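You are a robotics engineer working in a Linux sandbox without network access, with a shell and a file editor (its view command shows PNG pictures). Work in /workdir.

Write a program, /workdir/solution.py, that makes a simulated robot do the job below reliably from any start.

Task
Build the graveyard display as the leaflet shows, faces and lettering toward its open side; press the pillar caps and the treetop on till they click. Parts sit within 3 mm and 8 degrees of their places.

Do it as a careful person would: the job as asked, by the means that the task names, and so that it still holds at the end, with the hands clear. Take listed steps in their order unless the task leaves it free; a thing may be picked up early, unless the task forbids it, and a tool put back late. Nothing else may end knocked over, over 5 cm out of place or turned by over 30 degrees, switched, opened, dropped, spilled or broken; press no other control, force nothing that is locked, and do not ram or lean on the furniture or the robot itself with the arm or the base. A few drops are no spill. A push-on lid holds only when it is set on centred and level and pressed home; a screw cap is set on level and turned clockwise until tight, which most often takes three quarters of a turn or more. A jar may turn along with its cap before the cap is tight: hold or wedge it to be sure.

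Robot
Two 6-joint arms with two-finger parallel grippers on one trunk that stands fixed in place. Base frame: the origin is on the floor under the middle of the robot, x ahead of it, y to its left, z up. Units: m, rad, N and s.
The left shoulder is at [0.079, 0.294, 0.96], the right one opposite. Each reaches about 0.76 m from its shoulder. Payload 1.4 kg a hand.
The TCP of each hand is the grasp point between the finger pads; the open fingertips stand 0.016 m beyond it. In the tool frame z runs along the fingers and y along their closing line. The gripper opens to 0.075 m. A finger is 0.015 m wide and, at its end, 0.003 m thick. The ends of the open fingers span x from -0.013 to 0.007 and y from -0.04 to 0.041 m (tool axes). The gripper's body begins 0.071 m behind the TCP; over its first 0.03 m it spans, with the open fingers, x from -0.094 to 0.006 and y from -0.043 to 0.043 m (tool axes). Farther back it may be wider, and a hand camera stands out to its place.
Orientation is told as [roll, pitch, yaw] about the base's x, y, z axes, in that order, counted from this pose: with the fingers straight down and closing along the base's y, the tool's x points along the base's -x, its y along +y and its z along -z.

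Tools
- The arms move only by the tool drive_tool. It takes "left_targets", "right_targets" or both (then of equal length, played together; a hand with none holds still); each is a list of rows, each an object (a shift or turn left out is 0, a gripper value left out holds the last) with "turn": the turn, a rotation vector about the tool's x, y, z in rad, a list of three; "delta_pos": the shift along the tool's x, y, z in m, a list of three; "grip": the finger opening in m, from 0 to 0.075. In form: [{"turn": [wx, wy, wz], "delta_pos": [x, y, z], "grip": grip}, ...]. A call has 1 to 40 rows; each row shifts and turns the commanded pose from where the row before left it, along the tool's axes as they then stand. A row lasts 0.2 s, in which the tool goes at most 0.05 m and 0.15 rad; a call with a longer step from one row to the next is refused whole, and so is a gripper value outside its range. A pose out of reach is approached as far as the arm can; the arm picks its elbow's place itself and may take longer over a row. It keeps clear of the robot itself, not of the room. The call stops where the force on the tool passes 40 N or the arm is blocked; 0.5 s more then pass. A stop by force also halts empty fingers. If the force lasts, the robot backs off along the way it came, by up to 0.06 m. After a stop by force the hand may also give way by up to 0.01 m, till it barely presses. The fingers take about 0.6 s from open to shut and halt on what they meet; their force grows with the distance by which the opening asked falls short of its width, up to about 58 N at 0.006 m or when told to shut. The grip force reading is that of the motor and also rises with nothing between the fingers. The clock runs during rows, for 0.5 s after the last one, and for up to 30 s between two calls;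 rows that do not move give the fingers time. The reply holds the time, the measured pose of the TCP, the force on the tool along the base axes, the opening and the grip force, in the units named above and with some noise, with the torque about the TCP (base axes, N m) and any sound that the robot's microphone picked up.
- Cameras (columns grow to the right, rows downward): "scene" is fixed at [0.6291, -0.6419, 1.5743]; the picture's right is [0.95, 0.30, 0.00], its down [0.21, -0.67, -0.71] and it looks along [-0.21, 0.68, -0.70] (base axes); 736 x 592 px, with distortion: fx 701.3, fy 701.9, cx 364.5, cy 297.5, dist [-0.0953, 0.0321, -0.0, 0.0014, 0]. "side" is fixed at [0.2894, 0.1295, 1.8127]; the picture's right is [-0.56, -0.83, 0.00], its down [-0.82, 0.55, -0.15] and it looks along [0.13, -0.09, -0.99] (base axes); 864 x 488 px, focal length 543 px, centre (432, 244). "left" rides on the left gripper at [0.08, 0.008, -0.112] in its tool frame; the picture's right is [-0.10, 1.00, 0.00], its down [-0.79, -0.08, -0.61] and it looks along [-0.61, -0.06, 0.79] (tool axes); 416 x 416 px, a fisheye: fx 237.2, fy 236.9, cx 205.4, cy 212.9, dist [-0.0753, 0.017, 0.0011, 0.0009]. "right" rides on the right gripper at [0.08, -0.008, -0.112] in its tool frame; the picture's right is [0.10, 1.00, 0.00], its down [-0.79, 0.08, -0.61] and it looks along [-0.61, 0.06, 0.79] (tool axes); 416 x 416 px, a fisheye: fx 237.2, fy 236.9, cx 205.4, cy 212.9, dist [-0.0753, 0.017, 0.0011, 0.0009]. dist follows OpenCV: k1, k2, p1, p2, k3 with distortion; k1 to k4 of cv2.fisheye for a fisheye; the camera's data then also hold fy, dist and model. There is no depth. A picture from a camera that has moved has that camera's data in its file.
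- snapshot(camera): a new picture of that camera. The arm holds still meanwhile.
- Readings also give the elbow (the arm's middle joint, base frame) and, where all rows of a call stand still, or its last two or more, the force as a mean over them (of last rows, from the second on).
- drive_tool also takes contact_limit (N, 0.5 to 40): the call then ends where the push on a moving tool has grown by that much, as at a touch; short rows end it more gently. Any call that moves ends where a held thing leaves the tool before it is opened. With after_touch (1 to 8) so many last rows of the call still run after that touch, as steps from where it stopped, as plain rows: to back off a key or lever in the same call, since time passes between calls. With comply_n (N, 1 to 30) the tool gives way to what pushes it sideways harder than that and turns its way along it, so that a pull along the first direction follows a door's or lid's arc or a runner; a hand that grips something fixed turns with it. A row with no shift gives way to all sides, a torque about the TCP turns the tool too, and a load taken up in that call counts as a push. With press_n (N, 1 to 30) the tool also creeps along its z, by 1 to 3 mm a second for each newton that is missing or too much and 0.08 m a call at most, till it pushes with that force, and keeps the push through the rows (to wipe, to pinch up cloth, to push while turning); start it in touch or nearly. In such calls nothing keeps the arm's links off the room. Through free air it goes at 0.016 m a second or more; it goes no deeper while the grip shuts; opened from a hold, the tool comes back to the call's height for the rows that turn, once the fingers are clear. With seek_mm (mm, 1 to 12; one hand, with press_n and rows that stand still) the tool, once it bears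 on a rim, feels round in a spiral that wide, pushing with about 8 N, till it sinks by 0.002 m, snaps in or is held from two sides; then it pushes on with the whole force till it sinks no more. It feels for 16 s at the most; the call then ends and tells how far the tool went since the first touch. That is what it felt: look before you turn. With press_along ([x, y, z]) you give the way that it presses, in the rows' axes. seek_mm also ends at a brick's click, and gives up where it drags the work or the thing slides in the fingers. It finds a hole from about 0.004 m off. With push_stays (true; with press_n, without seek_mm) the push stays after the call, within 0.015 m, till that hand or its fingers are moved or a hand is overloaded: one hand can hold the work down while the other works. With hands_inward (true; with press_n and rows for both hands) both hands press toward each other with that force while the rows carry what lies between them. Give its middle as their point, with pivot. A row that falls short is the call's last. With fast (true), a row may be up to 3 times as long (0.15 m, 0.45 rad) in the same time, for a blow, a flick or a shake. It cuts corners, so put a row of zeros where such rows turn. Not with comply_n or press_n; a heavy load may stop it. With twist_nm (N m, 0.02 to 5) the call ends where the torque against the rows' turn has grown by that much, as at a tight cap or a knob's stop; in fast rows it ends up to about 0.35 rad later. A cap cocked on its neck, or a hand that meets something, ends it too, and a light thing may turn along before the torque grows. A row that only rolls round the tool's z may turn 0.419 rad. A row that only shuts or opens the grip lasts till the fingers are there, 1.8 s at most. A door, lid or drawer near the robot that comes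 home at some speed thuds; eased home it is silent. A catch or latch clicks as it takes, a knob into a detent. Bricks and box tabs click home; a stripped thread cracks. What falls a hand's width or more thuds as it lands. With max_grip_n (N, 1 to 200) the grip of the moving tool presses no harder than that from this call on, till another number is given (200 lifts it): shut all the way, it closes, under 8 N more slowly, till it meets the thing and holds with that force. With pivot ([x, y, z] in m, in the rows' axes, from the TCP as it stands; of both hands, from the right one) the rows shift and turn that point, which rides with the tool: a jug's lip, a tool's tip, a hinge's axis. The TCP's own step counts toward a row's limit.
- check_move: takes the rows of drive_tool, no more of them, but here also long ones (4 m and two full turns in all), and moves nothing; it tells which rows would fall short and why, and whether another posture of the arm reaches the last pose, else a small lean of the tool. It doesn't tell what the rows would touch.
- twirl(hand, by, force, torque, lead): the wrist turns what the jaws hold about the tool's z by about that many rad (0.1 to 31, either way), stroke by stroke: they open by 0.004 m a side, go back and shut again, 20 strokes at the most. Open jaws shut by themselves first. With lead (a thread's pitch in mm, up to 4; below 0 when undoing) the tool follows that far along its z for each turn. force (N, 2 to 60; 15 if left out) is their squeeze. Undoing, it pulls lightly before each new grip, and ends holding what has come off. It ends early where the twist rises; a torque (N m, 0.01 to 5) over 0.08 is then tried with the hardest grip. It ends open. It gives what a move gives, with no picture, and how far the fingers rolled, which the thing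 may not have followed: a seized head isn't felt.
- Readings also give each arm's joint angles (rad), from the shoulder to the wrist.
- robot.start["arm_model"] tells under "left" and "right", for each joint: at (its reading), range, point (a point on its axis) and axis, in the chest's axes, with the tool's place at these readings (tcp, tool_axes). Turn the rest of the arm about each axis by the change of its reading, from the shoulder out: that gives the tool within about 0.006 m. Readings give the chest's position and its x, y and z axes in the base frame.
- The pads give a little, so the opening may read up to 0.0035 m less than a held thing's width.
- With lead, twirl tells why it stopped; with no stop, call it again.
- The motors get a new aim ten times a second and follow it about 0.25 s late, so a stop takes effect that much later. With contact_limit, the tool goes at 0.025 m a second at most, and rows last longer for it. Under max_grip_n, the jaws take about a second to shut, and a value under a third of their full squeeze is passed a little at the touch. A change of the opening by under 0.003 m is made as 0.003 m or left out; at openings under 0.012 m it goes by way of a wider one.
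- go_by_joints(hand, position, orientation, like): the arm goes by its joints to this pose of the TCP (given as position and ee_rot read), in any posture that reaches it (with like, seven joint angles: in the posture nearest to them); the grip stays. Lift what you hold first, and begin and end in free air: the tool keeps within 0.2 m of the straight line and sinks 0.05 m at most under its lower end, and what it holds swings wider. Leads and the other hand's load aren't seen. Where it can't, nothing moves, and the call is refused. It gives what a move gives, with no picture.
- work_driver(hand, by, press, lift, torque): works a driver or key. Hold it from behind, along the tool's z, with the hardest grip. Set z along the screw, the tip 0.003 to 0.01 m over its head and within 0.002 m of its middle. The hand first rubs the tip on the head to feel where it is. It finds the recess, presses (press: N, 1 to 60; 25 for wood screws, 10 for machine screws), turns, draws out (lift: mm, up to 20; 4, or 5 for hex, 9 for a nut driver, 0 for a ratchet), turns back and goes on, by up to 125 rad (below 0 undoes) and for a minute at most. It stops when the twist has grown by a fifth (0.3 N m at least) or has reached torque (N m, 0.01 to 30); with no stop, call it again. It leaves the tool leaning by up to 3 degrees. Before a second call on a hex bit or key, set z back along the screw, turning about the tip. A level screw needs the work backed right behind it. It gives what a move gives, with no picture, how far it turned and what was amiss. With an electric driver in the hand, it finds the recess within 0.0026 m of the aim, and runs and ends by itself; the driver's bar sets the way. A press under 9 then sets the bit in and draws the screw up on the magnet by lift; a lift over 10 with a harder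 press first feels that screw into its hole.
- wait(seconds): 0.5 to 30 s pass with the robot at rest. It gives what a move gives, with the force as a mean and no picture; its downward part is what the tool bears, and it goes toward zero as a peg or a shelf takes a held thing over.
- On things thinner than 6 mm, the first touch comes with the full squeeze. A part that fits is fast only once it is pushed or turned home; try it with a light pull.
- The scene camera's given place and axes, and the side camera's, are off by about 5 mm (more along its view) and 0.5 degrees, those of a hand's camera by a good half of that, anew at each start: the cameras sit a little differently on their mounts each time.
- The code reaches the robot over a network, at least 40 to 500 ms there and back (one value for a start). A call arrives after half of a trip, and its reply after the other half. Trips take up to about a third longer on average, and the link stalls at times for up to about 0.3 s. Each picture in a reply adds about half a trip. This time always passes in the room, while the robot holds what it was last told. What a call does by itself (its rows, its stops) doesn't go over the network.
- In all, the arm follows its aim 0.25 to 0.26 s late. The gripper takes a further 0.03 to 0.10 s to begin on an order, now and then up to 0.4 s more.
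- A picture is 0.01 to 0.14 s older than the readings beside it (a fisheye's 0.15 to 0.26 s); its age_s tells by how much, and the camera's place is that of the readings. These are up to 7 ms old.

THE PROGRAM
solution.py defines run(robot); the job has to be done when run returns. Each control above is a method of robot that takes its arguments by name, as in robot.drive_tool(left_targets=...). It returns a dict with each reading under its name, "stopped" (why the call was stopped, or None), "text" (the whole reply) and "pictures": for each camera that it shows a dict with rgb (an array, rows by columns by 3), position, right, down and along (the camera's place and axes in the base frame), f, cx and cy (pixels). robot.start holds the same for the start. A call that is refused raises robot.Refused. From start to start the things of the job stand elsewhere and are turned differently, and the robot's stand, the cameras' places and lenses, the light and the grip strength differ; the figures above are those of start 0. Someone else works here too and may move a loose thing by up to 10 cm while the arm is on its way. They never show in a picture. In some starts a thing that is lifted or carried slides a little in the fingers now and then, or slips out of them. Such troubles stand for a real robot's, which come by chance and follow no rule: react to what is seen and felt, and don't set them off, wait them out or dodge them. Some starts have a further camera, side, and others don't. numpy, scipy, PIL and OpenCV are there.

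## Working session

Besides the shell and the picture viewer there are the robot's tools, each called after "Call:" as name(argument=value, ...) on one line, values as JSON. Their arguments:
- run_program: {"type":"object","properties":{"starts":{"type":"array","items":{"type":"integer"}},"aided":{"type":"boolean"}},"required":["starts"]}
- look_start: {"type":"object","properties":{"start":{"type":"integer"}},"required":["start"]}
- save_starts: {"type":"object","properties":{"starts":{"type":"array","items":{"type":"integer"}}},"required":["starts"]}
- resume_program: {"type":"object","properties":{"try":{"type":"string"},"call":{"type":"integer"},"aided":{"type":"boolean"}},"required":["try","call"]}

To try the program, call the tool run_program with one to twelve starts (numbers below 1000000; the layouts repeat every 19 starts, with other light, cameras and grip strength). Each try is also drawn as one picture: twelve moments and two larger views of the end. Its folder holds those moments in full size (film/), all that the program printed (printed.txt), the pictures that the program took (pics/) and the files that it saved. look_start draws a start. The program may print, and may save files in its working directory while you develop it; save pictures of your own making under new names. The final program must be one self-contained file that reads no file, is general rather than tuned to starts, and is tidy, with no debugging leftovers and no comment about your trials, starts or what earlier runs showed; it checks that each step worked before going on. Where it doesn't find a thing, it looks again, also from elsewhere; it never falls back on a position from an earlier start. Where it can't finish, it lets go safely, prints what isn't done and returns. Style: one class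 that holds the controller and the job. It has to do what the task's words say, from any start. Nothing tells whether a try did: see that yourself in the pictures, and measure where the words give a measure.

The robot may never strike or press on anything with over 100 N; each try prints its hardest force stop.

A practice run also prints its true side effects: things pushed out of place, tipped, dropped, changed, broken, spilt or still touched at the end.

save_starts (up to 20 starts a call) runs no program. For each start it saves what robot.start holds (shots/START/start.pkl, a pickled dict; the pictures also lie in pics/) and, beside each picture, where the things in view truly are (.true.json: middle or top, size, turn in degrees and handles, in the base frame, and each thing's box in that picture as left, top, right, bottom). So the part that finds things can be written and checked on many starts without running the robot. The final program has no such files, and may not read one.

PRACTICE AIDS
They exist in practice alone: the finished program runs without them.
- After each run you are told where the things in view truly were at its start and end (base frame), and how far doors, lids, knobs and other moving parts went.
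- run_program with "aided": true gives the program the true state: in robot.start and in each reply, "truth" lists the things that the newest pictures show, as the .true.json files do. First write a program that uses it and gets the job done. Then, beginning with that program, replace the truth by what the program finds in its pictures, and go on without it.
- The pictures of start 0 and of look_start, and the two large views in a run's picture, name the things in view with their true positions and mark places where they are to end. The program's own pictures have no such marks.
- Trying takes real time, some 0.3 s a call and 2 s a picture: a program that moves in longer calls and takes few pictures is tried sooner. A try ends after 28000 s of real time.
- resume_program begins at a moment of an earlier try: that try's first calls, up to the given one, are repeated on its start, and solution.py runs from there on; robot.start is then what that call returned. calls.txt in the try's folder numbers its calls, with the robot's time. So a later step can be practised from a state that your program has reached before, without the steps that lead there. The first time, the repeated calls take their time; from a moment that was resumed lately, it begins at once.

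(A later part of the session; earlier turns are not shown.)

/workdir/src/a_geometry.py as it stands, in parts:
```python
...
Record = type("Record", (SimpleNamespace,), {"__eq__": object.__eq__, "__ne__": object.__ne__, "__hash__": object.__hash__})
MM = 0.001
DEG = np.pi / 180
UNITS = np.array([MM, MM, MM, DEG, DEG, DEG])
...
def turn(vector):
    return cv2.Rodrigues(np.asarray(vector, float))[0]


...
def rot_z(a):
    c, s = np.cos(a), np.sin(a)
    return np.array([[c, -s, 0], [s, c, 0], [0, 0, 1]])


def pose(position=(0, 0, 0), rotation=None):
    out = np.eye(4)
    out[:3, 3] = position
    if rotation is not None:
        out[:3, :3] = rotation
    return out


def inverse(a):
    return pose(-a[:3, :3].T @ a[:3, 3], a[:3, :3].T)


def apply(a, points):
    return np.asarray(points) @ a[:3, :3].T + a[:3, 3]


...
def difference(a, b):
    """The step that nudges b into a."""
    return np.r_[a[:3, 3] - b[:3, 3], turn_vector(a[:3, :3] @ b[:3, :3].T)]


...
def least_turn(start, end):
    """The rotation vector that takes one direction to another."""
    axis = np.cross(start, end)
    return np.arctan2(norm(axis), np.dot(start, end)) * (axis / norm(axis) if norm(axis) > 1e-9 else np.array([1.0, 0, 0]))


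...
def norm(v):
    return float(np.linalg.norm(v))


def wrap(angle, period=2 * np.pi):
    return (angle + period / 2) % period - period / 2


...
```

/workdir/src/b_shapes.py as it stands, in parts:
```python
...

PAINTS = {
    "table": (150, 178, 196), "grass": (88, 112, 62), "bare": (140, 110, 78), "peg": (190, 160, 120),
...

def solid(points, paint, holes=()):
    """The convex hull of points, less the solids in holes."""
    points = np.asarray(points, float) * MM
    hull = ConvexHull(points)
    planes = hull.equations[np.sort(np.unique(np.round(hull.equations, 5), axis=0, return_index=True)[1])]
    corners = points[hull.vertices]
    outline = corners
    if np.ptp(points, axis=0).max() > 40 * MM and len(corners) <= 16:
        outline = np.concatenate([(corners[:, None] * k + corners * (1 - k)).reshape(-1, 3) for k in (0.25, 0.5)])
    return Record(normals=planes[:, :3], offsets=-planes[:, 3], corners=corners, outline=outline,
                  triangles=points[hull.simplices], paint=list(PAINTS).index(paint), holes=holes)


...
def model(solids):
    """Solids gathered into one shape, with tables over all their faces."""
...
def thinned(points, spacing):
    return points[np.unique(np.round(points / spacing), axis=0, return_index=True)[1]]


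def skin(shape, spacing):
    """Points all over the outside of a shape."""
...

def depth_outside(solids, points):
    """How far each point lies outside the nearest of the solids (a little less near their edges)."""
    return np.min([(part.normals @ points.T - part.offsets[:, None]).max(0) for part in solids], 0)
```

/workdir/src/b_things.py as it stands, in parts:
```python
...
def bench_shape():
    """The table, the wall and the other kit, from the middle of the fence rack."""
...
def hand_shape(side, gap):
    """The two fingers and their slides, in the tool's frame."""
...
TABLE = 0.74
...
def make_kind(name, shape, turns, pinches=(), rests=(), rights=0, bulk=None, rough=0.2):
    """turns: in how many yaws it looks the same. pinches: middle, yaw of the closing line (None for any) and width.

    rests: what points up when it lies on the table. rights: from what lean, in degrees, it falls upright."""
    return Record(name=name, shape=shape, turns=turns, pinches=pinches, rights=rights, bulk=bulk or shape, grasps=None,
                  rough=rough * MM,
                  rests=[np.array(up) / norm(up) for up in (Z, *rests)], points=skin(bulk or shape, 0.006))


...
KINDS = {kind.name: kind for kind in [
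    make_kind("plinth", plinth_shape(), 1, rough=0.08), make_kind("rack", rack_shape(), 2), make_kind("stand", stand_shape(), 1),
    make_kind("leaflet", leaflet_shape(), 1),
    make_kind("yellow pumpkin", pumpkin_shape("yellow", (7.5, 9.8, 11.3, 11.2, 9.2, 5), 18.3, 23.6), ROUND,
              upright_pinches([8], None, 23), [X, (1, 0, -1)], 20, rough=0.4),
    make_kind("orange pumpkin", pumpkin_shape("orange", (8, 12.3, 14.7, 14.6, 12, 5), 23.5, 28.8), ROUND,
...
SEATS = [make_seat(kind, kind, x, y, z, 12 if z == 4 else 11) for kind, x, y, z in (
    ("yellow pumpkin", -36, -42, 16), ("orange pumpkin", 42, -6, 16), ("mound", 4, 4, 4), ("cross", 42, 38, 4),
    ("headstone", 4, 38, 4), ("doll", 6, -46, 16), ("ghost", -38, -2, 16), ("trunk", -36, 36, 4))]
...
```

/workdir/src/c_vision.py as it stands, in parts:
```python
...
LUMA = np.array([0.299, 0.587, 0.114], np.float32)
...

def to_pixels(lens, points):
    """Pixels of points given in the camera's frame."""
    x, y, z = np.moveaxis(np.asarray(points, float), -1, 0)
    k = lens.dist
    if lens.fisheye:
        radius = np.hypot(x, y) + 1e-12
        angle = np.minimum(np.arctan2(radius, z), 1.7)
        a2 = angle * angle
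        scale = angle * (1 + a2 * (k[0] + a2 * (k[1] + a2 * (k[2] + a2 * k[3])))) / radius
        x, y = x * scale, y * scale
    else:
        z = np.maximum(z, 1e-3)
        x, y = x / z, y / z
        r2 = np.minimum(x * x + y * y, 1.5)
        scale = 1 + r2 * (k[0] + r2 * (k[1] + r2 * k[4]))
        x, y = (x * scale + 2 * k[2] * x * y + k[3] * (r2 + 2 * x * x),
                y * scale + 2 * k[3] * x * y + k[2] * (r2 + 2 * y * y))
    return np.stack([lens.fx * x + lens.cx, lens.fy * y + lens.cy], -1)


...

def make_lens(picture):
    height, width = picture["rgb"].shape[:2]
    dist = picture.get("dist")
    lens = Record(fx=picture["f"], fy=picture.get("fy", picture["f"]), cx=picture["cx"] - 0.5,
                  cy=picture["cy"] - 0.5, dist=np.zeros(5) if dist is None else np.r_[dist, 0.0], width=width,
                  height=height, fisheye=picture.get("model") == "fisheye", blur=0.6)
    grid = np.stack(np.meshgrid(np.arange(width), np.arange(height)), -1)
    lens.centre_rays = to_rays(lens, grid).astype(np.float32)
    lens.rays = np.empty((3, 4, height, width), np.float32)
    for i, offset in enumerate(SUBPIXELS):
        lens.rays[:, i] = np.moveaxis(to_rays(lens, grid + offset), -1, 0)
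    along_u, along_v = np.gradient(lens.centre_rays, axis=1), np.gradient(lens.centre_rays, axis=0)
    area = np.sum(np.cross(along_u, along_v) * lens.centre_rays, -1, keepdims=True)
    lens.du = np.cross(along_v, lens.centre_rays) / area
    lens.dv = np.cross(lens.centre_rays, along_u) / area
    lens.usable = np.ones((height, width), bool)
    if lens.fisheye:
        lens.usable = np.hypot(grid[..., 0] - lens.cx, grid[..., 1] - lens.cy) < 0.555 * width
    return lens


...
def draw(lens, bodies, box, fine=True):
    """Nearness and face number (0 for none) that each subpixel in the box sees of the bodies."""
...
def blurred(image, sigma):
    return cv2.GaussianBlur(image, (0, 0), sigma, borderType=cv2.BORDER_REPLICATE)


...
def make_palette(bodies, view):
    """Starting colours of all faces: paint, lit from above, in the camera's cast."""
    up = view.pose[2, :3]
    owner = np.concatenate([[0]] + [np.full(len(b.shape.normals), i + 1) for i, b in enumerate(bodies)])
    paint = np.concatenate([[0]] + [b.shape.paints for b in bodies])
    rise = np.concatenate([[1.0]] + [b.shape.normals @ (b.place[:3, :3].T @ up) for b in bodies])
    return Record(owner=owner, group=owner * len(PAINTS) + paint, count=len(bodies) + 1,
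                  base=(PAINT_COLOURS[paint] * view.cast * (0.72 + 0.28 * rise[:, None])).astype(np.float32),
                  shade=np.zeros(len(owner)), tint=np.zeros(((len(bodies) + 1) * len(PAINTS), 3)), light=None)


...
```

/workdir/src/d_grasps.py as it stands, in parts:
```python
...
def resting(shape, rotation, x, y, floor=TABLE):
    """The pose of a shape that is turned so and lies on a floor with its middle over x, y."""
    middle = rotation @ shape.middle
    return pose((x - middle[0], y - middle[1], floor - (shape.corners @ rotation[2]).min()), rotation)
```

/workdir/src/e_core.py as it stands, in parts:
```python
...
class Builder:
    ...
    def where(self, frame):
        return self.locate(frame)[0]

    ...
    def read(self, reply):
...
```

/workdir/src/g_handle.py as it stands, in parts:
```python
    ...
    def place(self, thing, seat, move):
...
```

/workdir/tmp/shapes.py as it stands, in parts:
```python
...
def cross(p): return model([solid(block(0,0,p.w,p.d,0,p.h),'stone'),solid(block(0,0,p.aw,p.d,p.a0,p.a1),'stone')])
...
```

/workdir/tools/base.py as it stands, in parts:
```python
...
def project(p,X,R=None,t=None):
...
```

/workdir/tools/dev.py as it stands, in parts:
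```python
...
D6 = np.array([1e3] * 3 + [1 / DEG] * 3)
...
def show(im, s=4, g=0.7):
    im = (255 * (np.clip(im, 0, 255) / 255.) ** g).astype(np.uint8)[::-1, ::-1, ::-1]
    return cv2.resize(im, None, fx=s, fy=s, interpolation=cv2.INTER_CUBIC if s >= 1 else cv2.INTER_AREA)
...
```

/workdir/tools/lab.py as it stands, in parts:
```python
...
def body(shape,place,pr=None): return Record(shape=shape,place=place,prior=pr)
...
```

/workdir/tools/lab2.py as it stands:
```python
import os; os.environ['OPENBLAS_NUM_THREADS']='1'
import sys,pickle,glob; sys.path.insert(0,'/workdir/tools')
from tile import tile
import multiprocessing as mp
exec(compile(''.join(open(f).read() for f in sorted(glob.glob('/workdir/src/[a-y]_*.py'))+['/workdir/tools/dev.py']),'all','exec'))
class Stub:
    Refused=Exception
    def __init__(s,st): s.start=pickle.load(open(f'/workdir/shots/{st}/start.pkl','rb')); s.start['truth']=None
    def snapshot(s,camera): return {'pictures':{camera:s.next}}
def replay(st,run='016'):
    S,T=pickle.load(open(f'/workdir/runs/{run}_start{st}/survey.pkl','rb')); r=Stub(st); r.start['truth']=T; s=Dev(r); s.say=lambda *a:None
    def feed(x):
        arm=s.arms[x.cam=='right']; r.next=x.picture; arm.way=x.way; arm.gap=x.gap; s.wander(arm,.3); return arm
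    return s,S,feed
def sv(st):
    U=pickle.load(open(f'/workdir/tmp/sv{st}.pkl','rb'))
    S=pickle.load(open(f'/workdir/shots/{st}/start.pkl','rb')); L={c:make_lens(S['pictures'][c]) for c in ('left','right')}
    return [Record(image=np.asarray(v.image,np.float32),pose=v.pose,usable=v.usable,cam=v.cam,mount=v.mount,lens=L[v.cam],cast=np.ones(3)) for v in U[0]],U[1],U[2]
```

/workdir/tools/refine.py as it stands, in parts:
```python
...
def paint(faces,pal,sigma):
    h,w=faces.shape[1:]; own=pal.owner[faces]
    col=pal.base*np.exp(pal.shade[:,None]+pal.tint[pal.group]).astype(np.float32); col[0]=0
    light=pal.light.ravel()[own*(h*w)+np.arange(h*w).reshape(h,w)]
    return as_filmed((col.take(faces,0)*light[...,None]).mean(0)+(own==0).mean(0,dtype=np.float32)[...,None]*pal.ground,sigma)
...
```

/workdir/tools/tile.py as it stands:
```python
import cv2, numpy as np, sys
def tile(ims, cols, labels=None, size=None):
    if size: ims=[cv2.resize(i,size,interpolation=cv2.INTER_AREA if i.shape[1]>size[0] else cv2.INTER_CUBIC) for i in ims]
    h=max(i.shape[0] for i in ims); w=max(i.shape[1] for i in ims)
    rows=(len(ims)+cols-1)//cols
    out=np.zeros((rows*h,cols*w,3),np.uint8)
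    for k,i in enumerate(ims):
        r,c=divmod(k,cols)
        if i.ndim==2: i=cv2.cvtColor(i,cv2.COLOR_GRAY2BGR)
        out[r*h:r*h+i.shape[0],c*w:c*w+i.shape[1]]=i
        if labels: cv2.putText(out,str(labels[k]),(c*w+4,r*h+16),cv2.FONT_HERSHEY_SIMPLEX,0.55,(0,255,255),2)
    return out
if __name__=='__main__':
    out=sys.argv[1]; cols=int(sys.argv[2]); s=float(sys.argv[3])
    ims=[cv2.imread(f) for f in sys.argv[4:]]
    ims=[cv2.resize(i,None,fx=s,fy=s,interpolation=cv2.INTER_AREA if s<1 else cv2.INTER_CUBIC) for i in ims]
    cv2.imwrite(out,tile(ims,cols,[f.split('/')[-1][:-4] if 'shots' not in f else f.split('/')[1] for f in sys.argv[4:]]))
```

```bash
cd /workdir; cp -r src tmp/src_0130; python - <<'E'
import re
s=open('src/b_shapes.py').read()
a=s.index('PAINTS = {'); b=s.index('def solid(')
s=s[:a]+'''# Tones of the paints, less the table's: logarithms of brightness, of red over green and of blue over green.
PAINTS = {
    "table": (0, 0, 0), "grass": (-0.56, -0.025, -0.435), "bare": (-0.6, 0.28, -0.35), "peg": (-0.1, 0.26, -0.36),
    "label": (0.32, 0.16, -0.21), "text": (-0.1, 0.17, -0.21), "stone": (-0.3, 0.105, -0.045),
    "groove": (-0.9, 0.1, -0.045), "ink": (-1.1, 0.12, -0.06), "writing": (-0.6, 0.1, -0.045),
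    "iron": (-1.25, 0.13, -0.09), "bark": (-1.15, 0.27, -0.19), "soil": (-1.25, 0.18, -0.2),
    "moss": (-1.15, -0.085, -0.66), "orange": (-0.2, 0.78, -0.87), "yellow": (0.05, 0.24, -1.08),
    "stalk": (-0.9, 0.15, -0.62), "white": (0.25, 0.115, -0.06), "hair": (-0.8, 1.12, -0.14),
    "dress": (-0.95, 0.52, 0.67), "wood": (-0.05, 0.31, -0.38), "hand": (-1.15, 0.13, -0.08),
    "paper": (0.35, 0.13, -0.09), "other": (0, 0.13, -0.09),
}
PAINT_TONES = np.array(list(PAINTS.values()), np.float32)
CLUTTER = list(PAINTS).index("paper")


'''+s[b:]
s=s.replace('''def depth_outside(''','''def dotted(shape, count):
    """Dots spread evenly over the outside of a shape, each with its paint and its patch's area as a normal."""
    triangles = np.concatenate([part.triangles for part in shape.solids])
    owners = np.repeat(np.arange(len(shape.solids)), [len(part.triangles) for part in shape.solids])
    normals = np.cross(triangles[:, 1] - triangles[:, 0], triangles[:, 2] - triangles[:, 0]) / 2
    areas = np.linalg.norm(normals, axis=1)
    chosen = np.searchsorted(np.cumsum(areas), (np.arange(count) + 0.5) / count * areas.sum())
    a, b = np.outer([0.7549, 0.5698], np.arange(count) + 0.5) % 1
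    points = np.einsum("kn,nkj->nj", [1 - np.sqrt(a), np.sqrt(a) * b, np.sqrt(a) * (1 - b)], triangles[chosen])
    normals, owners = normals[chosen] / areas[chosen, None], owners[chosen]
    middles = np.array([part.corners.mean(0) for part in shape.solids])
    normals *= np.sign(np.sum(normals * (points - middles[owners]), 1))[:, None]
    paints = np.array([part.paint for part in shape.solids])[owners]
    for hole in [hole for part in shape.solids for hole in part.holes]:
        paints[depth_outside([hole], points) < 0] = hole.paint
    kept = depth_outside(shape.solids, points + 1e-5 * normals) > 0
    return Record(points=points[kept].T.astype(np.float32), paints=paints[kept], middle=shape.middle,
                  normals=(normals[kept].T * areas.sum() / count).astype(np.float32))


def depth_outside(''')
open('src/b_shapes.py','w').write(s)
s=open('src/b_things.py').read()
s=s.replace('"easel"','"other"')
s=s.replace('points=skin(bulk or shape, 0.006))','points=skin(bulk or shape, 0.006),\n                  dots=dotted(shape, 240 if shape.radius < 0.06 else 900))')
open('src/b_things.py','w').write(s)
s=open('src/c_vision.py').read()
s=s.replace('x, y, z = np.moveaxis(np.asarray(points, float), -1, 0)\n    k = lens.dist','x, y, z = np.moveaxis(points, -1, 0)\n    k = lens.dist')
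a=s.index('def to_pixels'); b=s.index('def make_lens')
s=s[:a]+'''def project(lens, x, y, z):
    """Columns and rows of points given in the frame of a fisheye camera."""
    k = lens.dist
    radius = np.sqrt(x * x + y * y) + 1e-12
    angle = np.minimum(np.arctan2(radius, z), 1.7)
    a2 = angle * angle
    scale = angle * (1 + a2 * (k[0] + a2 * (k[1] + a2 * (k[2] + a2 * k[3])))) / radius
    return lens.fx * x * scale + lens.cx, lens.fy * y * scale + lens.cy


def to_pixels(lens, points):
    return np.stack(project(lens, *np.moveaxis(points, -1, 0)), -1)


def to_rays(lens, pixels):
    """Unit rays, in the camera's frame, through pixels."""
    x, y = (pixels[..., 0] - lens.cx) / lens.fx, (pixels[..., 1] - lens.cy) / lens.fy
    k = lens.dist
    radius = np.hypot(x, y) + 1e-12
    angle = radius
    for _ in range(8):
        a2 = angle * angle
        angle = radius / (1 + a2 * (k[0] + a2 * (k[1] + a2 * (k[2] + a2 * k[3]))))
    return np.stack([np.sin(angle) * x / radius, np.sin(angle) * y / radius, np.cos(angle)], -1)


'''+s[b:]
s=s.replace('''    dist = picture.get("dist")
    lens = Record(fx=picture["f"], fy=picture.get("fy", picture["f"]), cx=picture["cx"] - 0.5,
                  cy=picture["cy"] - 0.5, dist=np.zeros(5) if dist is None else np.r_[dist, 0.0], width=width,
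                  height=height, fisheye=picture.get("model") == "fisheye", blur=0.6)''','''    lens = Record(fx=float(picture["f"]), fy=float(picture["fy"]), cx=float(picture["cx"]) - 0.5,
                  cy=float(picture["cy"]) - 0.5, dist=[float(k) for k in picture["dist"]], width=width, height=height,
                  blur=0.6)''')
s=s.replace('''    lens.usable = np.ones((height, width), bool)
    if lens.fisheye:
        lens.usable =''','''    lens.usable =''')
s=s.replace("PAINT_COLOURS[paint] * view.cast * (0.72 + 0.28 * rise[:, None])","paint_colours(view.table)[paint] * (0.76 + 0.24 * rise[:, None])")
open('src/c_vision.py','w').write(s)
E
cat > src/c_vision2.py <<'E'
# ---------------------------------------------------------------- telling things by their paint and outline

HUE_SPREADS = (0.014 + 0.15 * np.hypot(PAINT_TONES[:, 1], PAINT_TONES[:, 2])
               + 0.09 * np.maximum(-PAINT_TONES[:, 0] - 0.7, 0))


def tones_of(image):
    logs = np.log(image + 4)
    return np.stack([np.log(image @ LUMA + 4), logs[..., 0] - logs[..., 1], logs[..., 2] - logs[..., 1]], -1)


def paint_colours(table):
    """The colours of all paints in a camera that gives the table this tone."""
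    tones = PAINT_TONES + table
    colours = np.exp(np.c_[tones[:, 1], np.zeros(len(tones)), tones[:, 2]])
    return colours * (np.exp(tones[:, 0]) / (colours @ LUMA))[:, None] - 4


def table_tone(image, usable):
    """The tone of the table's top: the bluest of the large bright patches in a view of it."""
    tones = tones_of(blurred(image, 1.5))[usable]
    tones = tones[tones[:, 0] > np.percentile(tones[:, 0], 35)]
    tone = tones[np.argsort(tones[:, 2] - tones[:, 1])[int(0.93 * len(tones))]]
    for _ in range(5):
        tone = np.median(tones[np.linalg.norm(tones[:, 1:] - tone[1:], axis=1) < 0.04], 0)
    return tone


def likeness(tones, paints, rise=1.0):
    """How well tones, less the table's, agree with paints on faces that look upward by rise: from 0 to 1."""
    off = tones - PAINT_TONES[paints]
    light = off[..., 0] - 0.27 * (rise - 1)
    distance = (np.where(light > 0, 3.6 * light, 2.4 * light) ** 2
                + (off[..., 1] ** 2 + off[..., 2] ** 2) / HUE_SPREADS[paints] ** 2)
    return 1 / (1 + (distance / 6) ** 2)


def explain(view, bodies):
    """Note in a view how near the bodies are at each pixel, and how well they or the table account for it."""
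    nearness, faces = draw(view.lens, bodies, (0, 0, view.lens.width, view.lens.height), False)
    paints = np.concatenate([[CLUTTER]] + [body.shape.paints for body in bodies])[faces[0]]
    rises = np.concatenate([[1]] + [body.shape.normals @ (view.pose @ body.place)[2, :3] for body in bodies])[faces[0]]
    fitting = np.where(paints >= CLUTTER, 1, likeness(view.tones, paints, rises.astype(np.float32)))
    view.explained = np.maximum(fitting, view.bare).astype(np.float32)
    view.nearness = np.where(view.usable, nearness[0], np.float32(1e3))


def glimpse(view, points):
    """The pixel numbers of points (x, y and z tables in the camera's frame), their distances, and which are in sight."""
    columns, rows = project(view.lens, *points)
    distances = np.sqrt(points[0] ** 2 + points[1] ** 2 + points[2] ** 2)
    inside = (columns > 0) & (columns < view.lens.width - 1) & (rows > 0) & (rows < view.lens.height - 1)
    pixels = np.where(inside, (rows + 0.5).astype(np.int32) * view.lens.width + (columns + 0.5).astype(np.int32), 0)
    return pixels, distances, inside & ((distances - 5 * MM) * view.nearness.ravel()[pixels] < 1)


def support(views, dots, places):
    """For each pose of a shape: how many pixels it accounts for better than the known scene does, less those
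    that it accounts for worse; how many it covers; and how many of these have its paint."""
    totals = np.zeros((3, len(places)))
    rises = places[:, 2, :3].astype(np.float32) @ (dots.normals / np.linalg.norm(dots.normals, axis=0))
    for view in views:
        seen = np.moveaxis((inverse(view.pose) @ places)[:, :3], 1, 0).astype(np.float32)
        points = seen[..., :3] @ dots.points + seen[..., 3:]
        facing = -np.sum(points * (seen[..., :3] @ dots.normals), 0)
        owners, numbers = np.nonzero(facing > 0)
        pixels, distances, clear = glimpse(view, points[:, owners, numbers])
        owners, numbers, pixels = owners[clear], numbers[clear], pixels[clear]
        areas = facing[owners, numbers] * view.lens.fx ** 2 / distances[clear] ** 3
        alike = likeness(view.tones.reshape(-1, 3)[pixels], dots.paints[numbers], rises[owners, numbers])
        alike = np.where(dots.paints[numbers] >= CLUTTER, 1 - view.bare.ravel()[pixels], alike)
        for total, share in zip(totals, (alike - view.explained.ravel()[pixels], 1, alike)):
            total += np.bincount(owners, areas * share, len(places))
    return totals


def climb(views, dots, places, spread, chance, tries=14, rounds=8):
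    """Move each pose to where the views support it best, by shrinking random steps about the shape's middle.

    The first steps are the rows of spread in random mixture. Returns the poses and their gains."""
    rows = np.arange(len(places))
    for scale in np.geomspace(1, 0.15, rounds):
        steps = scale * chance.normal(size=(len(places), tries, len(spread))) @ spread
        steps[:, 0] = 0
        turns = Rotation.from_rotvec(steps[..., 3:].reshape(-1, 3)).as_matrix().reshape(len(places), tries, 3, 3)
        trials = np.repeat(places[:, None], tries, 1)
        trials[..., :3, :3] = turns @ trials[..., :3, :3]
        trials[..., :3, 3] += steps[..., :3] + (places[:, None, :3, :3] - trials[..., :3, :3]) @ dots.middle
        gains = support(views, dots, trials.reshape(-1, 4, 4))[0].reshape(len(places), tries)
        places = trials[rows, gains.argmax(1)]
    return places, gains.max(1)


def sliding(shift, spin):
    """Steps on a level floor, of so many mm and degrees."""
    return np.diag(np.array([shift, shift, 0, 0, 0, spin]) * UNITS)[[0, 1, 5]]
E
cat >> tools/lab2.py <<'E'
def prep(v,table=None):
    v.table=table_tone(v.image,v.usable) if table is None else table
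    v.tones=tones_of(v.image)-v.table; v.bare=likeness(v.tones,0).astype(np.float32)
def scene(v,bodies):
    explain(v,[Record(shape=s,place=inverse(v.pose)@p) for s,p in bodies]+[Record(shape=hand_shape(1 if v.cam=='left' else -1,getattr(v,'gap',.075)),place=inverse(v.mount))])
E
cat > tmp/t52.py <<'E'
exec(open('/workdir/tools/lab2.py').read())
ims=[]
for st in (0,1,2,5,7,9,13,15):
    V,B,T=sv(st)
    print(st,[table_tone(V[i].image,V[i].usable) for i in (0,1,9,10)])
    for i in (4,14):
        v=V[min(i,len(V)-1)]; prep(v,table_tone(V[1 if v.cam=='left' else -8].image,V[1].usable))
        t=time.time(); scene(v,[(bench_shape(),B),(KINDS['rack'].shape,B),(KINDS['stand'].shape,B@pose((.3885,.003,0))),(KINDS['plinth'].shape,T[0][1] if T[0][0]=='plinth' else [p for k,p in T if k=='plinth'][0])])
        if st in(0,7,15): ims+=[show(v.image,.8,.8),show(np.dstack([v.explained,v.explained,v.bare])*255*v.usable[...,None],.8,1)]
cv2.imwrite('tmp/a.png',tile(ims,4))
E
python tmp/t52.py
```

```text
0 [array([ 5.1 , -0.12,  0.01], dtype=float32), array([ 5.16, -0.12,  0.01], dtype=float32), array([ 4.96, -0.13,  0.03], dtype=float32), array([ 4.99, -0.13,  0.03], dtype=float32)]
1 [array([ 5.02, -0.1 ,  0.01], dtype=float32), array([ 4.99, -0.11,  0.01], dtype=float32), array([ 4.88, -0.13,  0.03], dtype=float32), array([ 4.86, -0.14,  0.03], dtype=float32)]
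2 [array([ 4.96, -0.06, -0.02], dtype=float32), array([ 5.07, -0.06, -0.02], dtype=float32), array([ 5.09, -0.08, -0.01], dtype=float32), array([ 5.06, -0.08, -0.01], dtype=float32)]
5 [array([ 4.98, -0.13,  0.05], dtype=float32), array([ 5.06, -0.13,  0.04], dtype=float32), array([ 5.12, -0.09,  0.05], dtype=float32), array([ 5.17, -0.09,  0.05], dtype=float32)]
7 [array([ 4.77, -0.11,  0.02], dtype=float32), array([ 4.84, -0.11,  0.02], dtype=float32), array([ 4.83, -0.12,  0.02], dtype=float32), array([ 4.89, -0.12,  0.02], dtype=float32)]
9 [array([ 5.13, -0.13,  0.01], dtype=float32), array([ 5.11, -0.13,  0.01], dtype=float32), array([ 5.04, -0.09, -0.02], dtype=float32), array([ 5.1 , -0.09, -0.02], dtype=float32)]
13 [array([ 5.15, -0.12,  0.05], dtype=float32), array([ 5.24, -0.12,  0.06], dtype=float32), array([ 5.21, -0.15,  0.08], dtype=float32), array([ 5.13, -0.15,  0.08], dtype=float32)]
15 [array([ 5.08, -0.09,  0.05], dtype=float32), array([ 5.19, -0.09,  0.05], dtype=float32), array([ 5.34, -0.07,  0.02], dtype=float32), array([ 5.31, -0.07,  0.02], dtype=float32)]
```

View /workdir/tmp/a.png

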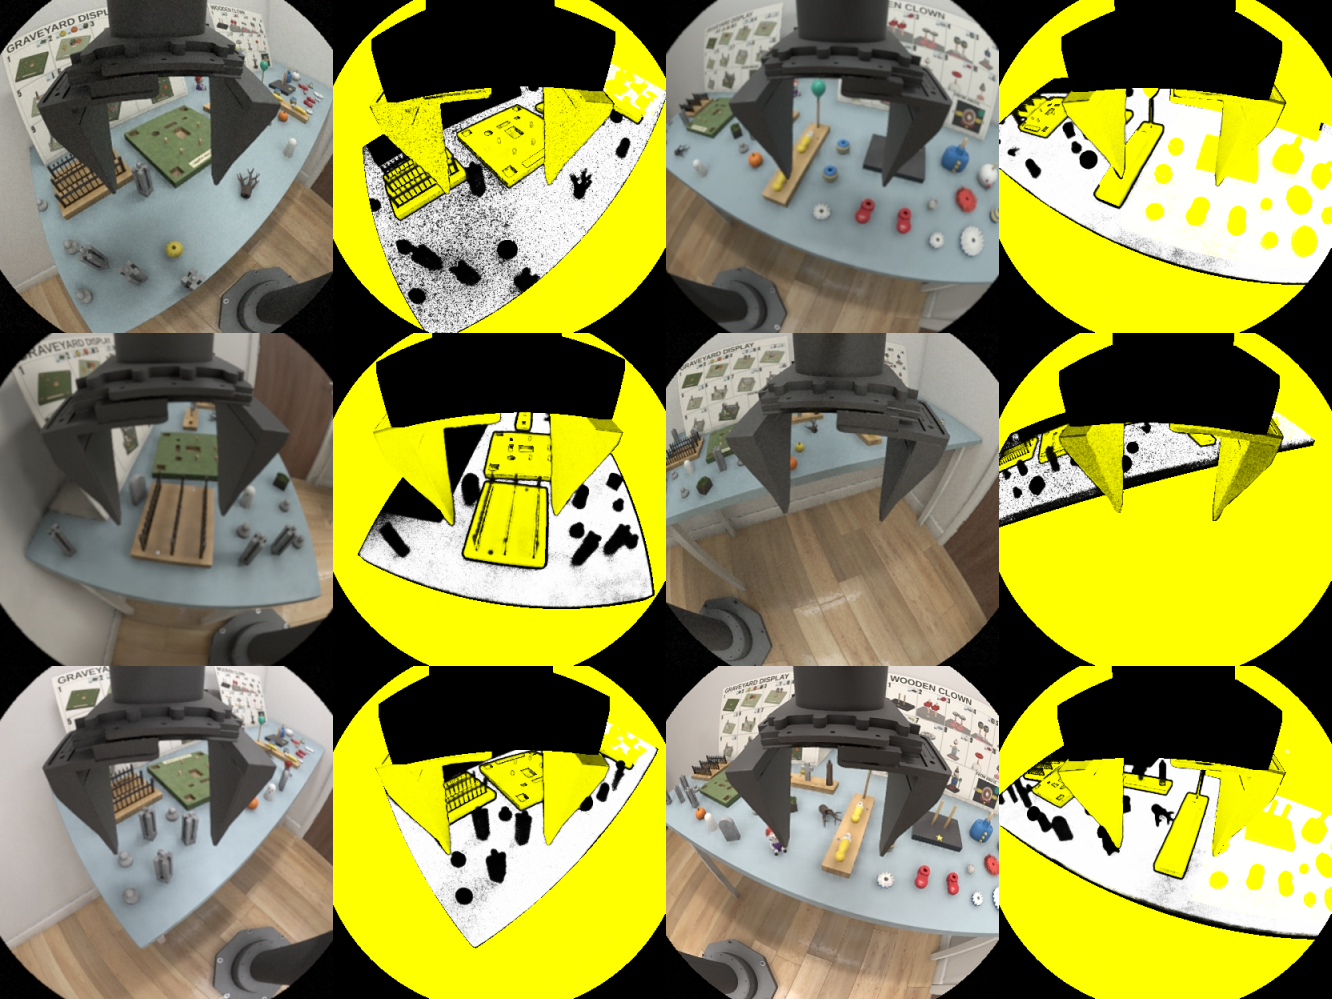

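```bash
cd /workdir; python - <<'E'
s=open('src/c_vision2.py').read()
s=s.replace('''    logs = np.log(image + 4)
''','''    logs = np.log(blurred(image, 0.9) + 4)
''').replace("tones_of(blurred(image, 1.5))[usable]","tones_of(image)[usable]")
s=s.replace("HUE_SPREADS = (0.014 + 0.15 *","HUE_SPREADS = (0.018 + 0.13 *")
open('src/c_vision2.py','w').write(s)
E
cat > tmp/t53.py <<'E'
exec(open('/workdir/tools/lab2.py').read())
from scipy.ndimage import maximum_filter
chance=np.random.default_rng(0)
STOCK={}
for seat in SEATS: STOCK[seat.kind.name]=STOCK.get(seat.kind.name,0)+1
def attitudes(kind):
    return [[resting(kind.shape,rot_z(yaw)@turn(least_turn(up,Z)),0,0,0) for yaw in np.arange(0,360/(kind.turns if i==0 else 1),22.5 if kind.name=='treetop' else 30)*DEG] for i,up in enumerate(kind.rests)]
def blobs(V,B):
    g=np.stack(np.meshgrid(np.arange(-.122,.56,.003),np.arange(-.245,.245,.003),[.005],indexing='ij'),-1)[:,:,0]
    P=apply(B,g); tot=np.zeros((2,)+g.shape[:2])
    for v in V:
        px,d,c=glimpse(v,np.moveaxis(apply(inverse(v.pose),P),-1,0)); w=c/np.maximum(d,.2)**3
        tot+=[w*(1-v.explained.ravel()[px]),w]
    odd=blurred((tot[0]/(tot[1]+3)>.8).astype(np.float32),2.0)
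    m=(odd==maximum_filter(odd,5))&(odd>.45)
    return thinned(P[m],.008),odd
def job(st,sel):
    t0=time.time()
    V,B,T=sv(st); tab={c:table_tone(*[(v.image,v.usable) for v in V if v.cam==c][1]) for c in('left','right')}
    V=[V[i] for i in sel if i<len(V)]
    S=B@pose((.3885,.003,0))
    known=[(bench_shape(),B),(KINDS['rack'].shape,B),(KINDS['stand'].shape,S),(KINDS['plinth'].shape,[p for k,p in T if k=='plinth'][0])]
    for v in V: prep(v,tab[v.cam]); scene(v,known)
    K=KINDS['leaflet']; D=dotted(model([solid([(i*210,j+35*k,99*k) for i in(-1,1) for j in(0,1) for k in(0,1)],'paper')]),1500)
    P,g=climb(V,D,np.array([B@pose((.18,.095,0))]),sliding(20,2),chance,40,10); print(st,'leaflet',difference(inverse(B)@P[0],np.eye(4))*D6,g,support(V,D,P).T)
    known.append((K.shape,P[0]))
    for v in V: scene(v,known)
    C,odd=blobs(V,B); t1=time.time()
    H=[]
    slots={'fence':[B@pose((0,k*.0382,.004)) for k in(-1,0,1)],'headstone':[S@pose((-.0519,0,.004))],'cross':[S@pose((.0075,0,.004))],'trunk':[S@pose((.0618,0,.004))]}
    for name in STOCK:
        k=KINDS[name]; starts=[]; rests=[]
        for i,A in enumerate(attitudes(k)):
            A=np.array(A); P=np.array([pose([*c[:2],TABLE])@A for c in C]); g=support(V,k.dots,P.reshape(-1,4,4)).reshape(3,len(C),-1)
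            j=g[0].argmax(1); r=np.arange(len(C)); ok=np.flatnonzero(g[0,r,j]>0.0*g[1,r,j]); ok=ok[np.argsort(-g[0,ok,j[ok]]**2/g[1,ok,j[ok]])[:4+3*STOCK[name]]]
            starts+=list(P[ok,j[ok]]); rests+=[i]*len(ok)
        if starts:
            P,g=climb(V,k.dots,np.array(starts),sliding(4,12),chance); H+=[Record(kind=k,place=p,rest=i) for p,i in zip(P,rests)]
        H+=[Record(kind=k,place=p,rest=0) for p in slots.get(name,[])]
    t2=time.time(); left=dict(STOCK); out=[]
    def rate(h):
        h.s=support(V,h.kind.dots,h.place[None])[:,0]; h.score=h.s[0]*h.s[0]/(h.s[1]+1)*np.sign(h.s[0])*(.9 if h.rest and h.kind.name!='treetop' else 1); h.n=len(out)
    for h in H: rate(h)
    while H:
        H.sort(key=lambda h:h.score); h=H.pop()
        if not left[h.kind.name]: continue
        if h.n<len(out): rate(h); H.append(h); continue
        if h.s[0]<.25*h.s[1]: continue
        rivals=[o for o in H[::-1] if (o.kind is not h.kind or o.rest!=h.rest) and norm(apply(o.place,o.kind.shape.middle)-apply(h.place,h.kind.shape.middle))<.025][:1]
        out.append(h); left[h.kind.name]-=1; known.append((h.kind.shape,h.place))
        for v in V: scene(v,known)
        tr=[p for k,p in T if k==h.kind.name]; e=''
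        if tr: p=min(tr,key=lambda p:norm(p[:2,3]-h.place[:2,3])); d=difference(h.place,p)*D6; e='err %.0f %.0f yaw %.0f'%(d[0],d[1],wrap(d[5],360/h.kind.turns) if h.kind.turns<24 else 0)
        if VERB or h.s[0]<.45*h.s[1] or (tr and norm(d[:2])>4) or (h.rest and h.kind.name!='treetop') or (rivals and rivals[0].score>.8*h.score and rivals[0].kind is not h.kind): print(f'  {h.kind.name[:9]:9s} r{h.rest} {h.s[0]:.0f} {h.s[0]/h.s[1]:.2f} {h.s[2]/h.s[1]:.2f}',e,*[f'| {o.kind.name} r{o.rest} {o.score/h.score:.2f}' for o in rivals])
    print(st,'missing',{k:n for k,n in left.items() if n},len(C),'blobs; t %.1f %.1f %.1f'%(t1-t0,t2-t1,time.time()-t2))
    return odd
if __name__=='__main__':
    VERB=len(sys.argv)>1; O=[]
    for st in ([int(a) for a in sys.argv[1:]] or (0,1,2,5,7,9,13,15)): O.append(job(st,(2,3,4,6,7,11,12,13,16,17)))
E
python tmp/t53.py 0
```

```text
0 leaflet [131.04 109.76  -0.     0.     0.    -1.31] [38600.69] [[38600.69 60718.62 59948.19]]
  mound     r0 3192 0.68 0.73 err -0 0 yaw -4 | mound r1 0.32
  pillar    r0 3119 0.63 0.78 err -0 0 yaw 2 | cross r0 0.98
  cross     r0 2499 0.73 0.83 err -77 -7 yaw 79 | headstone r0 0.82
  cap       r0 2003 0.82 0.91  | cap r2 0.62
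  ghost     r0 1705 0.87 0.92 err -0 -1 yaw 150 | cap r0 0.73
  orange pu r0 1552 0.68 0.68 err -0 -2 yaw 0 | orange pumpkin r2 0.96
  pillar    r0 1653 0.59 0.79 err -0 -1 yaw -2 | cross r0 0.80
  cap       r0 1148 0.82 0.90  | cap r2 0.76
  pillar    r0 1342 0.63 0.82 err -2 -1 yaw 3 | cross r0 0.87
  cap       r0 961 0.87 0.94  | cap r2 0.60
  treetop   r1 1603 0.50 0.63  | cap r2 0.12
  pillar    r0 1195 0.54 0.75 err -1 -1 yaw -1 | headstone r0 0.68
  cap       r0 767 0.72 0.89  | cap r2 0.77
  yellow pu r0 854 0.64 0.64 err -0 1 yaw 0 | yellow pumpkin r1 0.88
  doll      r0 942 0.37 0.40 err 2 1 yaw 3 | ghost r0 0.59
  trunk     r0 782 0.41 0.68 err -0 -0 yaw 0
  fence     r1 614 0.33 0.59 err 6 13 yaw 53 | cross r1 0.60
0 missing {'headstone': 1, 'fence': 2} 35 blobs; t 0.7 2.5 2.7
```

```bash
cd /workdir; python - <<'E'
s=open('src/c_vision2.py').read()
s=s.replace('''

def tones_of(image):
    logs = np.log(blurred(image, 0.9) + 4)
    return np.stack([np.log(image @ LUMA + 4), logs[..., 0] - logs[..., 1], logs[..., 2] - logs[..., 1]], -1)
''','''MARKS = np.array([paint in ("text", "groove", "ink", "writing", "iron", "bark") for paint in PAINTS], np.float32)
PLAIN = np.array([paint in ("table", "wood", "stone", "white", "label") for paint in PAINTS], np.float32)


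def tones_of(image):
    """The tone of each pixel, and how much it looks like part of a thin dark mark."""
    logs = np.log(blurred(image, 0.9) + 4)
    light = np.log(blurred(image @ LUMA, 0.6) + 4)
    dip = np.clip((cv2.morphologyEx(light, cv2.MORPH_BLACKHAT, np.ones((9, 9))) - 0.1) / 0.25, 0, 1)
    return np.stack([light, logs[..., 0] - logs[..., 1], logs[..., 2] - logs[..., 1], dip], -1)
''')
s=s.replace("tones = tones_of(image)[usable]","tones = tones_of(image)[usable, :3]")
s=s.replace("off = tones - PAINT_TONES[paints]","off = tones[..., :3] - PAINT_TONES[paints]")
s=s.replace("    return 1 / (1 + (distance / 6) ** 2)\n","    alike = 1 / (1 + (distance / 6) ** 2)\n    return alike + tones[..., 3] * (MARKS[paints] * (1 - alike) - PLAIN[paints] * alike)\n")
s=s.replace("view.tones.reshape(-1, 3)","view.tones.reshape(-1, 4)")
s=s.replace('''        for total, share in zip(totals, (alike - view.explained.ravel()[pixels], 1, alike)):''','''        explained = view.explained.ravel()[pixels]
        for total, share in zip(totals, (alike - explained - NEITHER * (1 - alike) * (1 - explained), 1, alike)):''')
s=s.replace("MARKS = ","NEITHER = 0.3\nMARKS = ",1)
open('src/c_vision2.py','w').write(s)
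s=open('tools/lab2.py').read()
s=s.replace("tones_of(v.image)-v.table;","tones_of(v.image)-np.r_[v.table,0].astype(np.float32);")
open('tools/lab2.py','w').write(s)
s=open('tmp/t53.py').read()
s=s.replace("h.score=h.s[0]*h.s[0]/(h.s[1]+1)*np.sign(h.s[0])*","h.score=h.s[0]*")
open('tmp/t53.py','w').write(s)
E
python tmp/t53.py 0 7
```

```text
0 leaflet [130.94 109.33  -0.     0.     0.    -1.36] [38619.66] [[38619.66 60811.95 60019.28]]
  fence     r0 4261 0.72 0.88 err -0 0 yaw 0 | treetop r3 0.17
  fence     r0 3537 0.72 0.90 err 0 0 yaw 0
  mound     r0 2862 0.60 0.72 err -0 -0 yaw 1 | mound r1 0.40
  fence     r0 2787 0.72 0.90 err 0 -0 yaw 0
  treetop   r1 2488 0.78 0.87  | treetop r0 0.25
  pillar    r0 2430 0.49 0.69 err -0 0 yaw 5 | cross r0 0.52
  cross     r0 1781 0.51 0.68 err -78 -6 yaw 86 | headstone r0 0.94
  ghost     r0 1612 0.82 0.89 err -0 -1 yaw 154 | cap r0 0.71
  orange pu r0 1344 0.58 0.68 err 0 -0 yaw 0 | orange pumpkin r2 0.96
  cap       r0 1188 0.49 0.65  | cap r2 0.81
  trunk     r0 1176 0.62 0.86 err -0 -0 yaw 0
  pillar    r0 1075 0.50 0.73 err -2 -1 yaw 11 | cross r0 0.72
  pillar    r0 1064 0.47 0.69 err -1 -1 yaw -0 | trunk r0 0.63
  pillar    r0 1053 0.38 0.65 err -1 -0 yaw 13 | trunk r0 0.71
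  cap       r0 712 0.51 0.66  | cap r2 0.88
  yellow pu r0 699 0.53 0.64 err 0 1 yaw 0 | yellow pumpkin r1 0.91
  cap       r0 598 0.61 0.73  | cap r2 0.70
  cap       r2 467 0.39 0.73  | cap r0 0.88
0 missing {'headstone': 1, 'doll': 1} 54 blobs; t 0.8 3.2 3.7
7 leaflet [176.29 107.57  -0.    -0.    -0.    -1.19] [45283.25] [[45283.25 65018.65 63706.86]]
  fence     r0 5321 0.62 0.89 err -0 -0 yaw 0
  fence     r0 4547 0.58 0.87 err 0 0 yaw 0
  fence     r0 4323 0.53 0.89 err -0 -0 yaw 0
  pillar    r0 3146 0.58 0.74 err -0 -0 yaw 6 | cross r0 0.47
  ghost     r0 3016 0.86 0.91 err -1 -1 yaw -79 | cap r0 0.66
  mound     r0 2920 0.68 0.77 err -0 -0 yaw 4 | mound r1 0.27
  pillar    r0 2132 0.65 0.85 err -2 1 yaw 1 | headstone r0 0.61
  headstone r0 2047 0.47 0.78 err -1 0 yaw 180 | cross r0 0.83
  doll      r0 1868 0.35 0.50 err -2 0 yaw 1 | treetop r0 0.55
  pillar    r0 1709 0.55 0.73 err -1 -0 yaw 2 | cross r0 0.49
  pillar    r0 1658 0.54 0.74 err -1 -1 yaw 7 | headstone r0 0.53
  orange pu r0 1447 0.61 0.71 err 1 -1 yaw 0 | orange pumpkin r2 0.93
  cap       r0 1028 0.65 0.76  | cap r2 0.74
  treetop   r1 1015 0.71 0.83  | treetop r3 0.35
  cap       r0 976 0.61 0.73  | cap r2 0.69
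  cap       r0 961 0.55 0.67  | cap r2 0.77
  cap       r0 951 0.48 0.63  | cap r2 0.82
  trunk     r1 794 0.55 0.75 err -82 -167 yaw 0
  yellow pu r0 452 0.46 0.59 err 0 0 yaw 0 | yellow pumpkin r2 0.92
7 missing {'cross': 1} 30 blobs; t 0.7 2.6 4.0
```

```bash
cd /workdir; sed -i 's/paint in ("table", "wood", "stone", "white", "label")/paint in ("table", "wood", "label")/' src/c_vision2.py; cat > tmp/t54.py <<'E'
exec(open('/workdir/tools/lab2.py').read())
def crops(st,name,sel=(2,3,4,6,7,11,12,13,16,17),n=4):
    V,B,T=sv(st); tab={c:table_tone(*[(v.image,v.usable) for v in V if v.cam==c][1]) for c in('left','right')}
    V=[V[i] for i in sel if i<len(V)]; S=B@pose((.3885,.003,0)); K=KINDS[name]; P=[p for k,p in T if k==name][0]
    known=[(bench_shape(),B),(KINDS['rack'].shape,B),(KINDS['stand'].shape,S),(KINDS['plinth'].shape,[p for k,p in T if k=='plinth'][0])]
    for v in V: prep(v,tab[v.cam]); scene(v,known); v.s=support([v],K.dots,P[None])[:,0]
    out=[]
    for v in sorted(V,key=lambda v:-v.s[1])[:n]:
        print(st,name,v.s); c=to_pixels(v.lens,apply(inverse(v.pose)@P,K.shape.middle)).astype(int); c=np.clip(c,32,383); sl=np.s_[c[1]-32:c[1]+32,c[0]-32:c[0]+32]
        nn,f=draw(v.lens,[Record(shape=K.shape,place=inverse(v.pose)@P)],(0,0,416,416),False); p=np.r_[0,K.shape.paints][f[0]]; rise=np.r_[1,K.shape.normals[:,2]][f[0]]
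        al=likeness(v.tones,p,rise)*(f[0]>0); m=np.dstack([v.explained,al,(f[0]>0)*.4])*255
        out+=[show(v.image[sl],2.5),show(m[sl].astype(np.float32),2.5,1)]
    return out
ims=crops(0,'headstone')+crops(0,'doll')+crops(7,'cross')+crops(0,'pillar')+crops(7,'doll')
cv2.imwrite('tmp/a.png',tile(ims,8))
E
python tmp/t54.py
```

```text
0 headstone [615.67 912.37 743.21]
0 headstone [462.4  828.77 645.15]
0 headstone [343.07 689.03 491.97]
0 headstone [260.28 660.34 431.56]
0 doll [156.21 570.65 265.28]
0 doll [109.86 496.98 206.7 ]
0 doll [ 75.8  414.1  159.85]
0 doll [ 69.09 357.62 142.32]
7 cross [202.87 347.63 255.28]
7 cross [126.68 305.04 191.89]
7 cross [11.66 94.24 43.87]
7 cross [-12.79  18.1    0.05]
0 pillar [383.12 526.1  456.71]
0 pillar [335.85 485.94 414.15]
0 pillar [241.93 465.34 356.74]
0 pillar [161.79 284.29 213.03]
7 doll [ 410.55 1050.97  560.72]
7 doll [ 340.63 1020.61  497.57]
7 doll [359.62 839.16 471.4 ]
7 doll [238.43 608.48 323.86]
```

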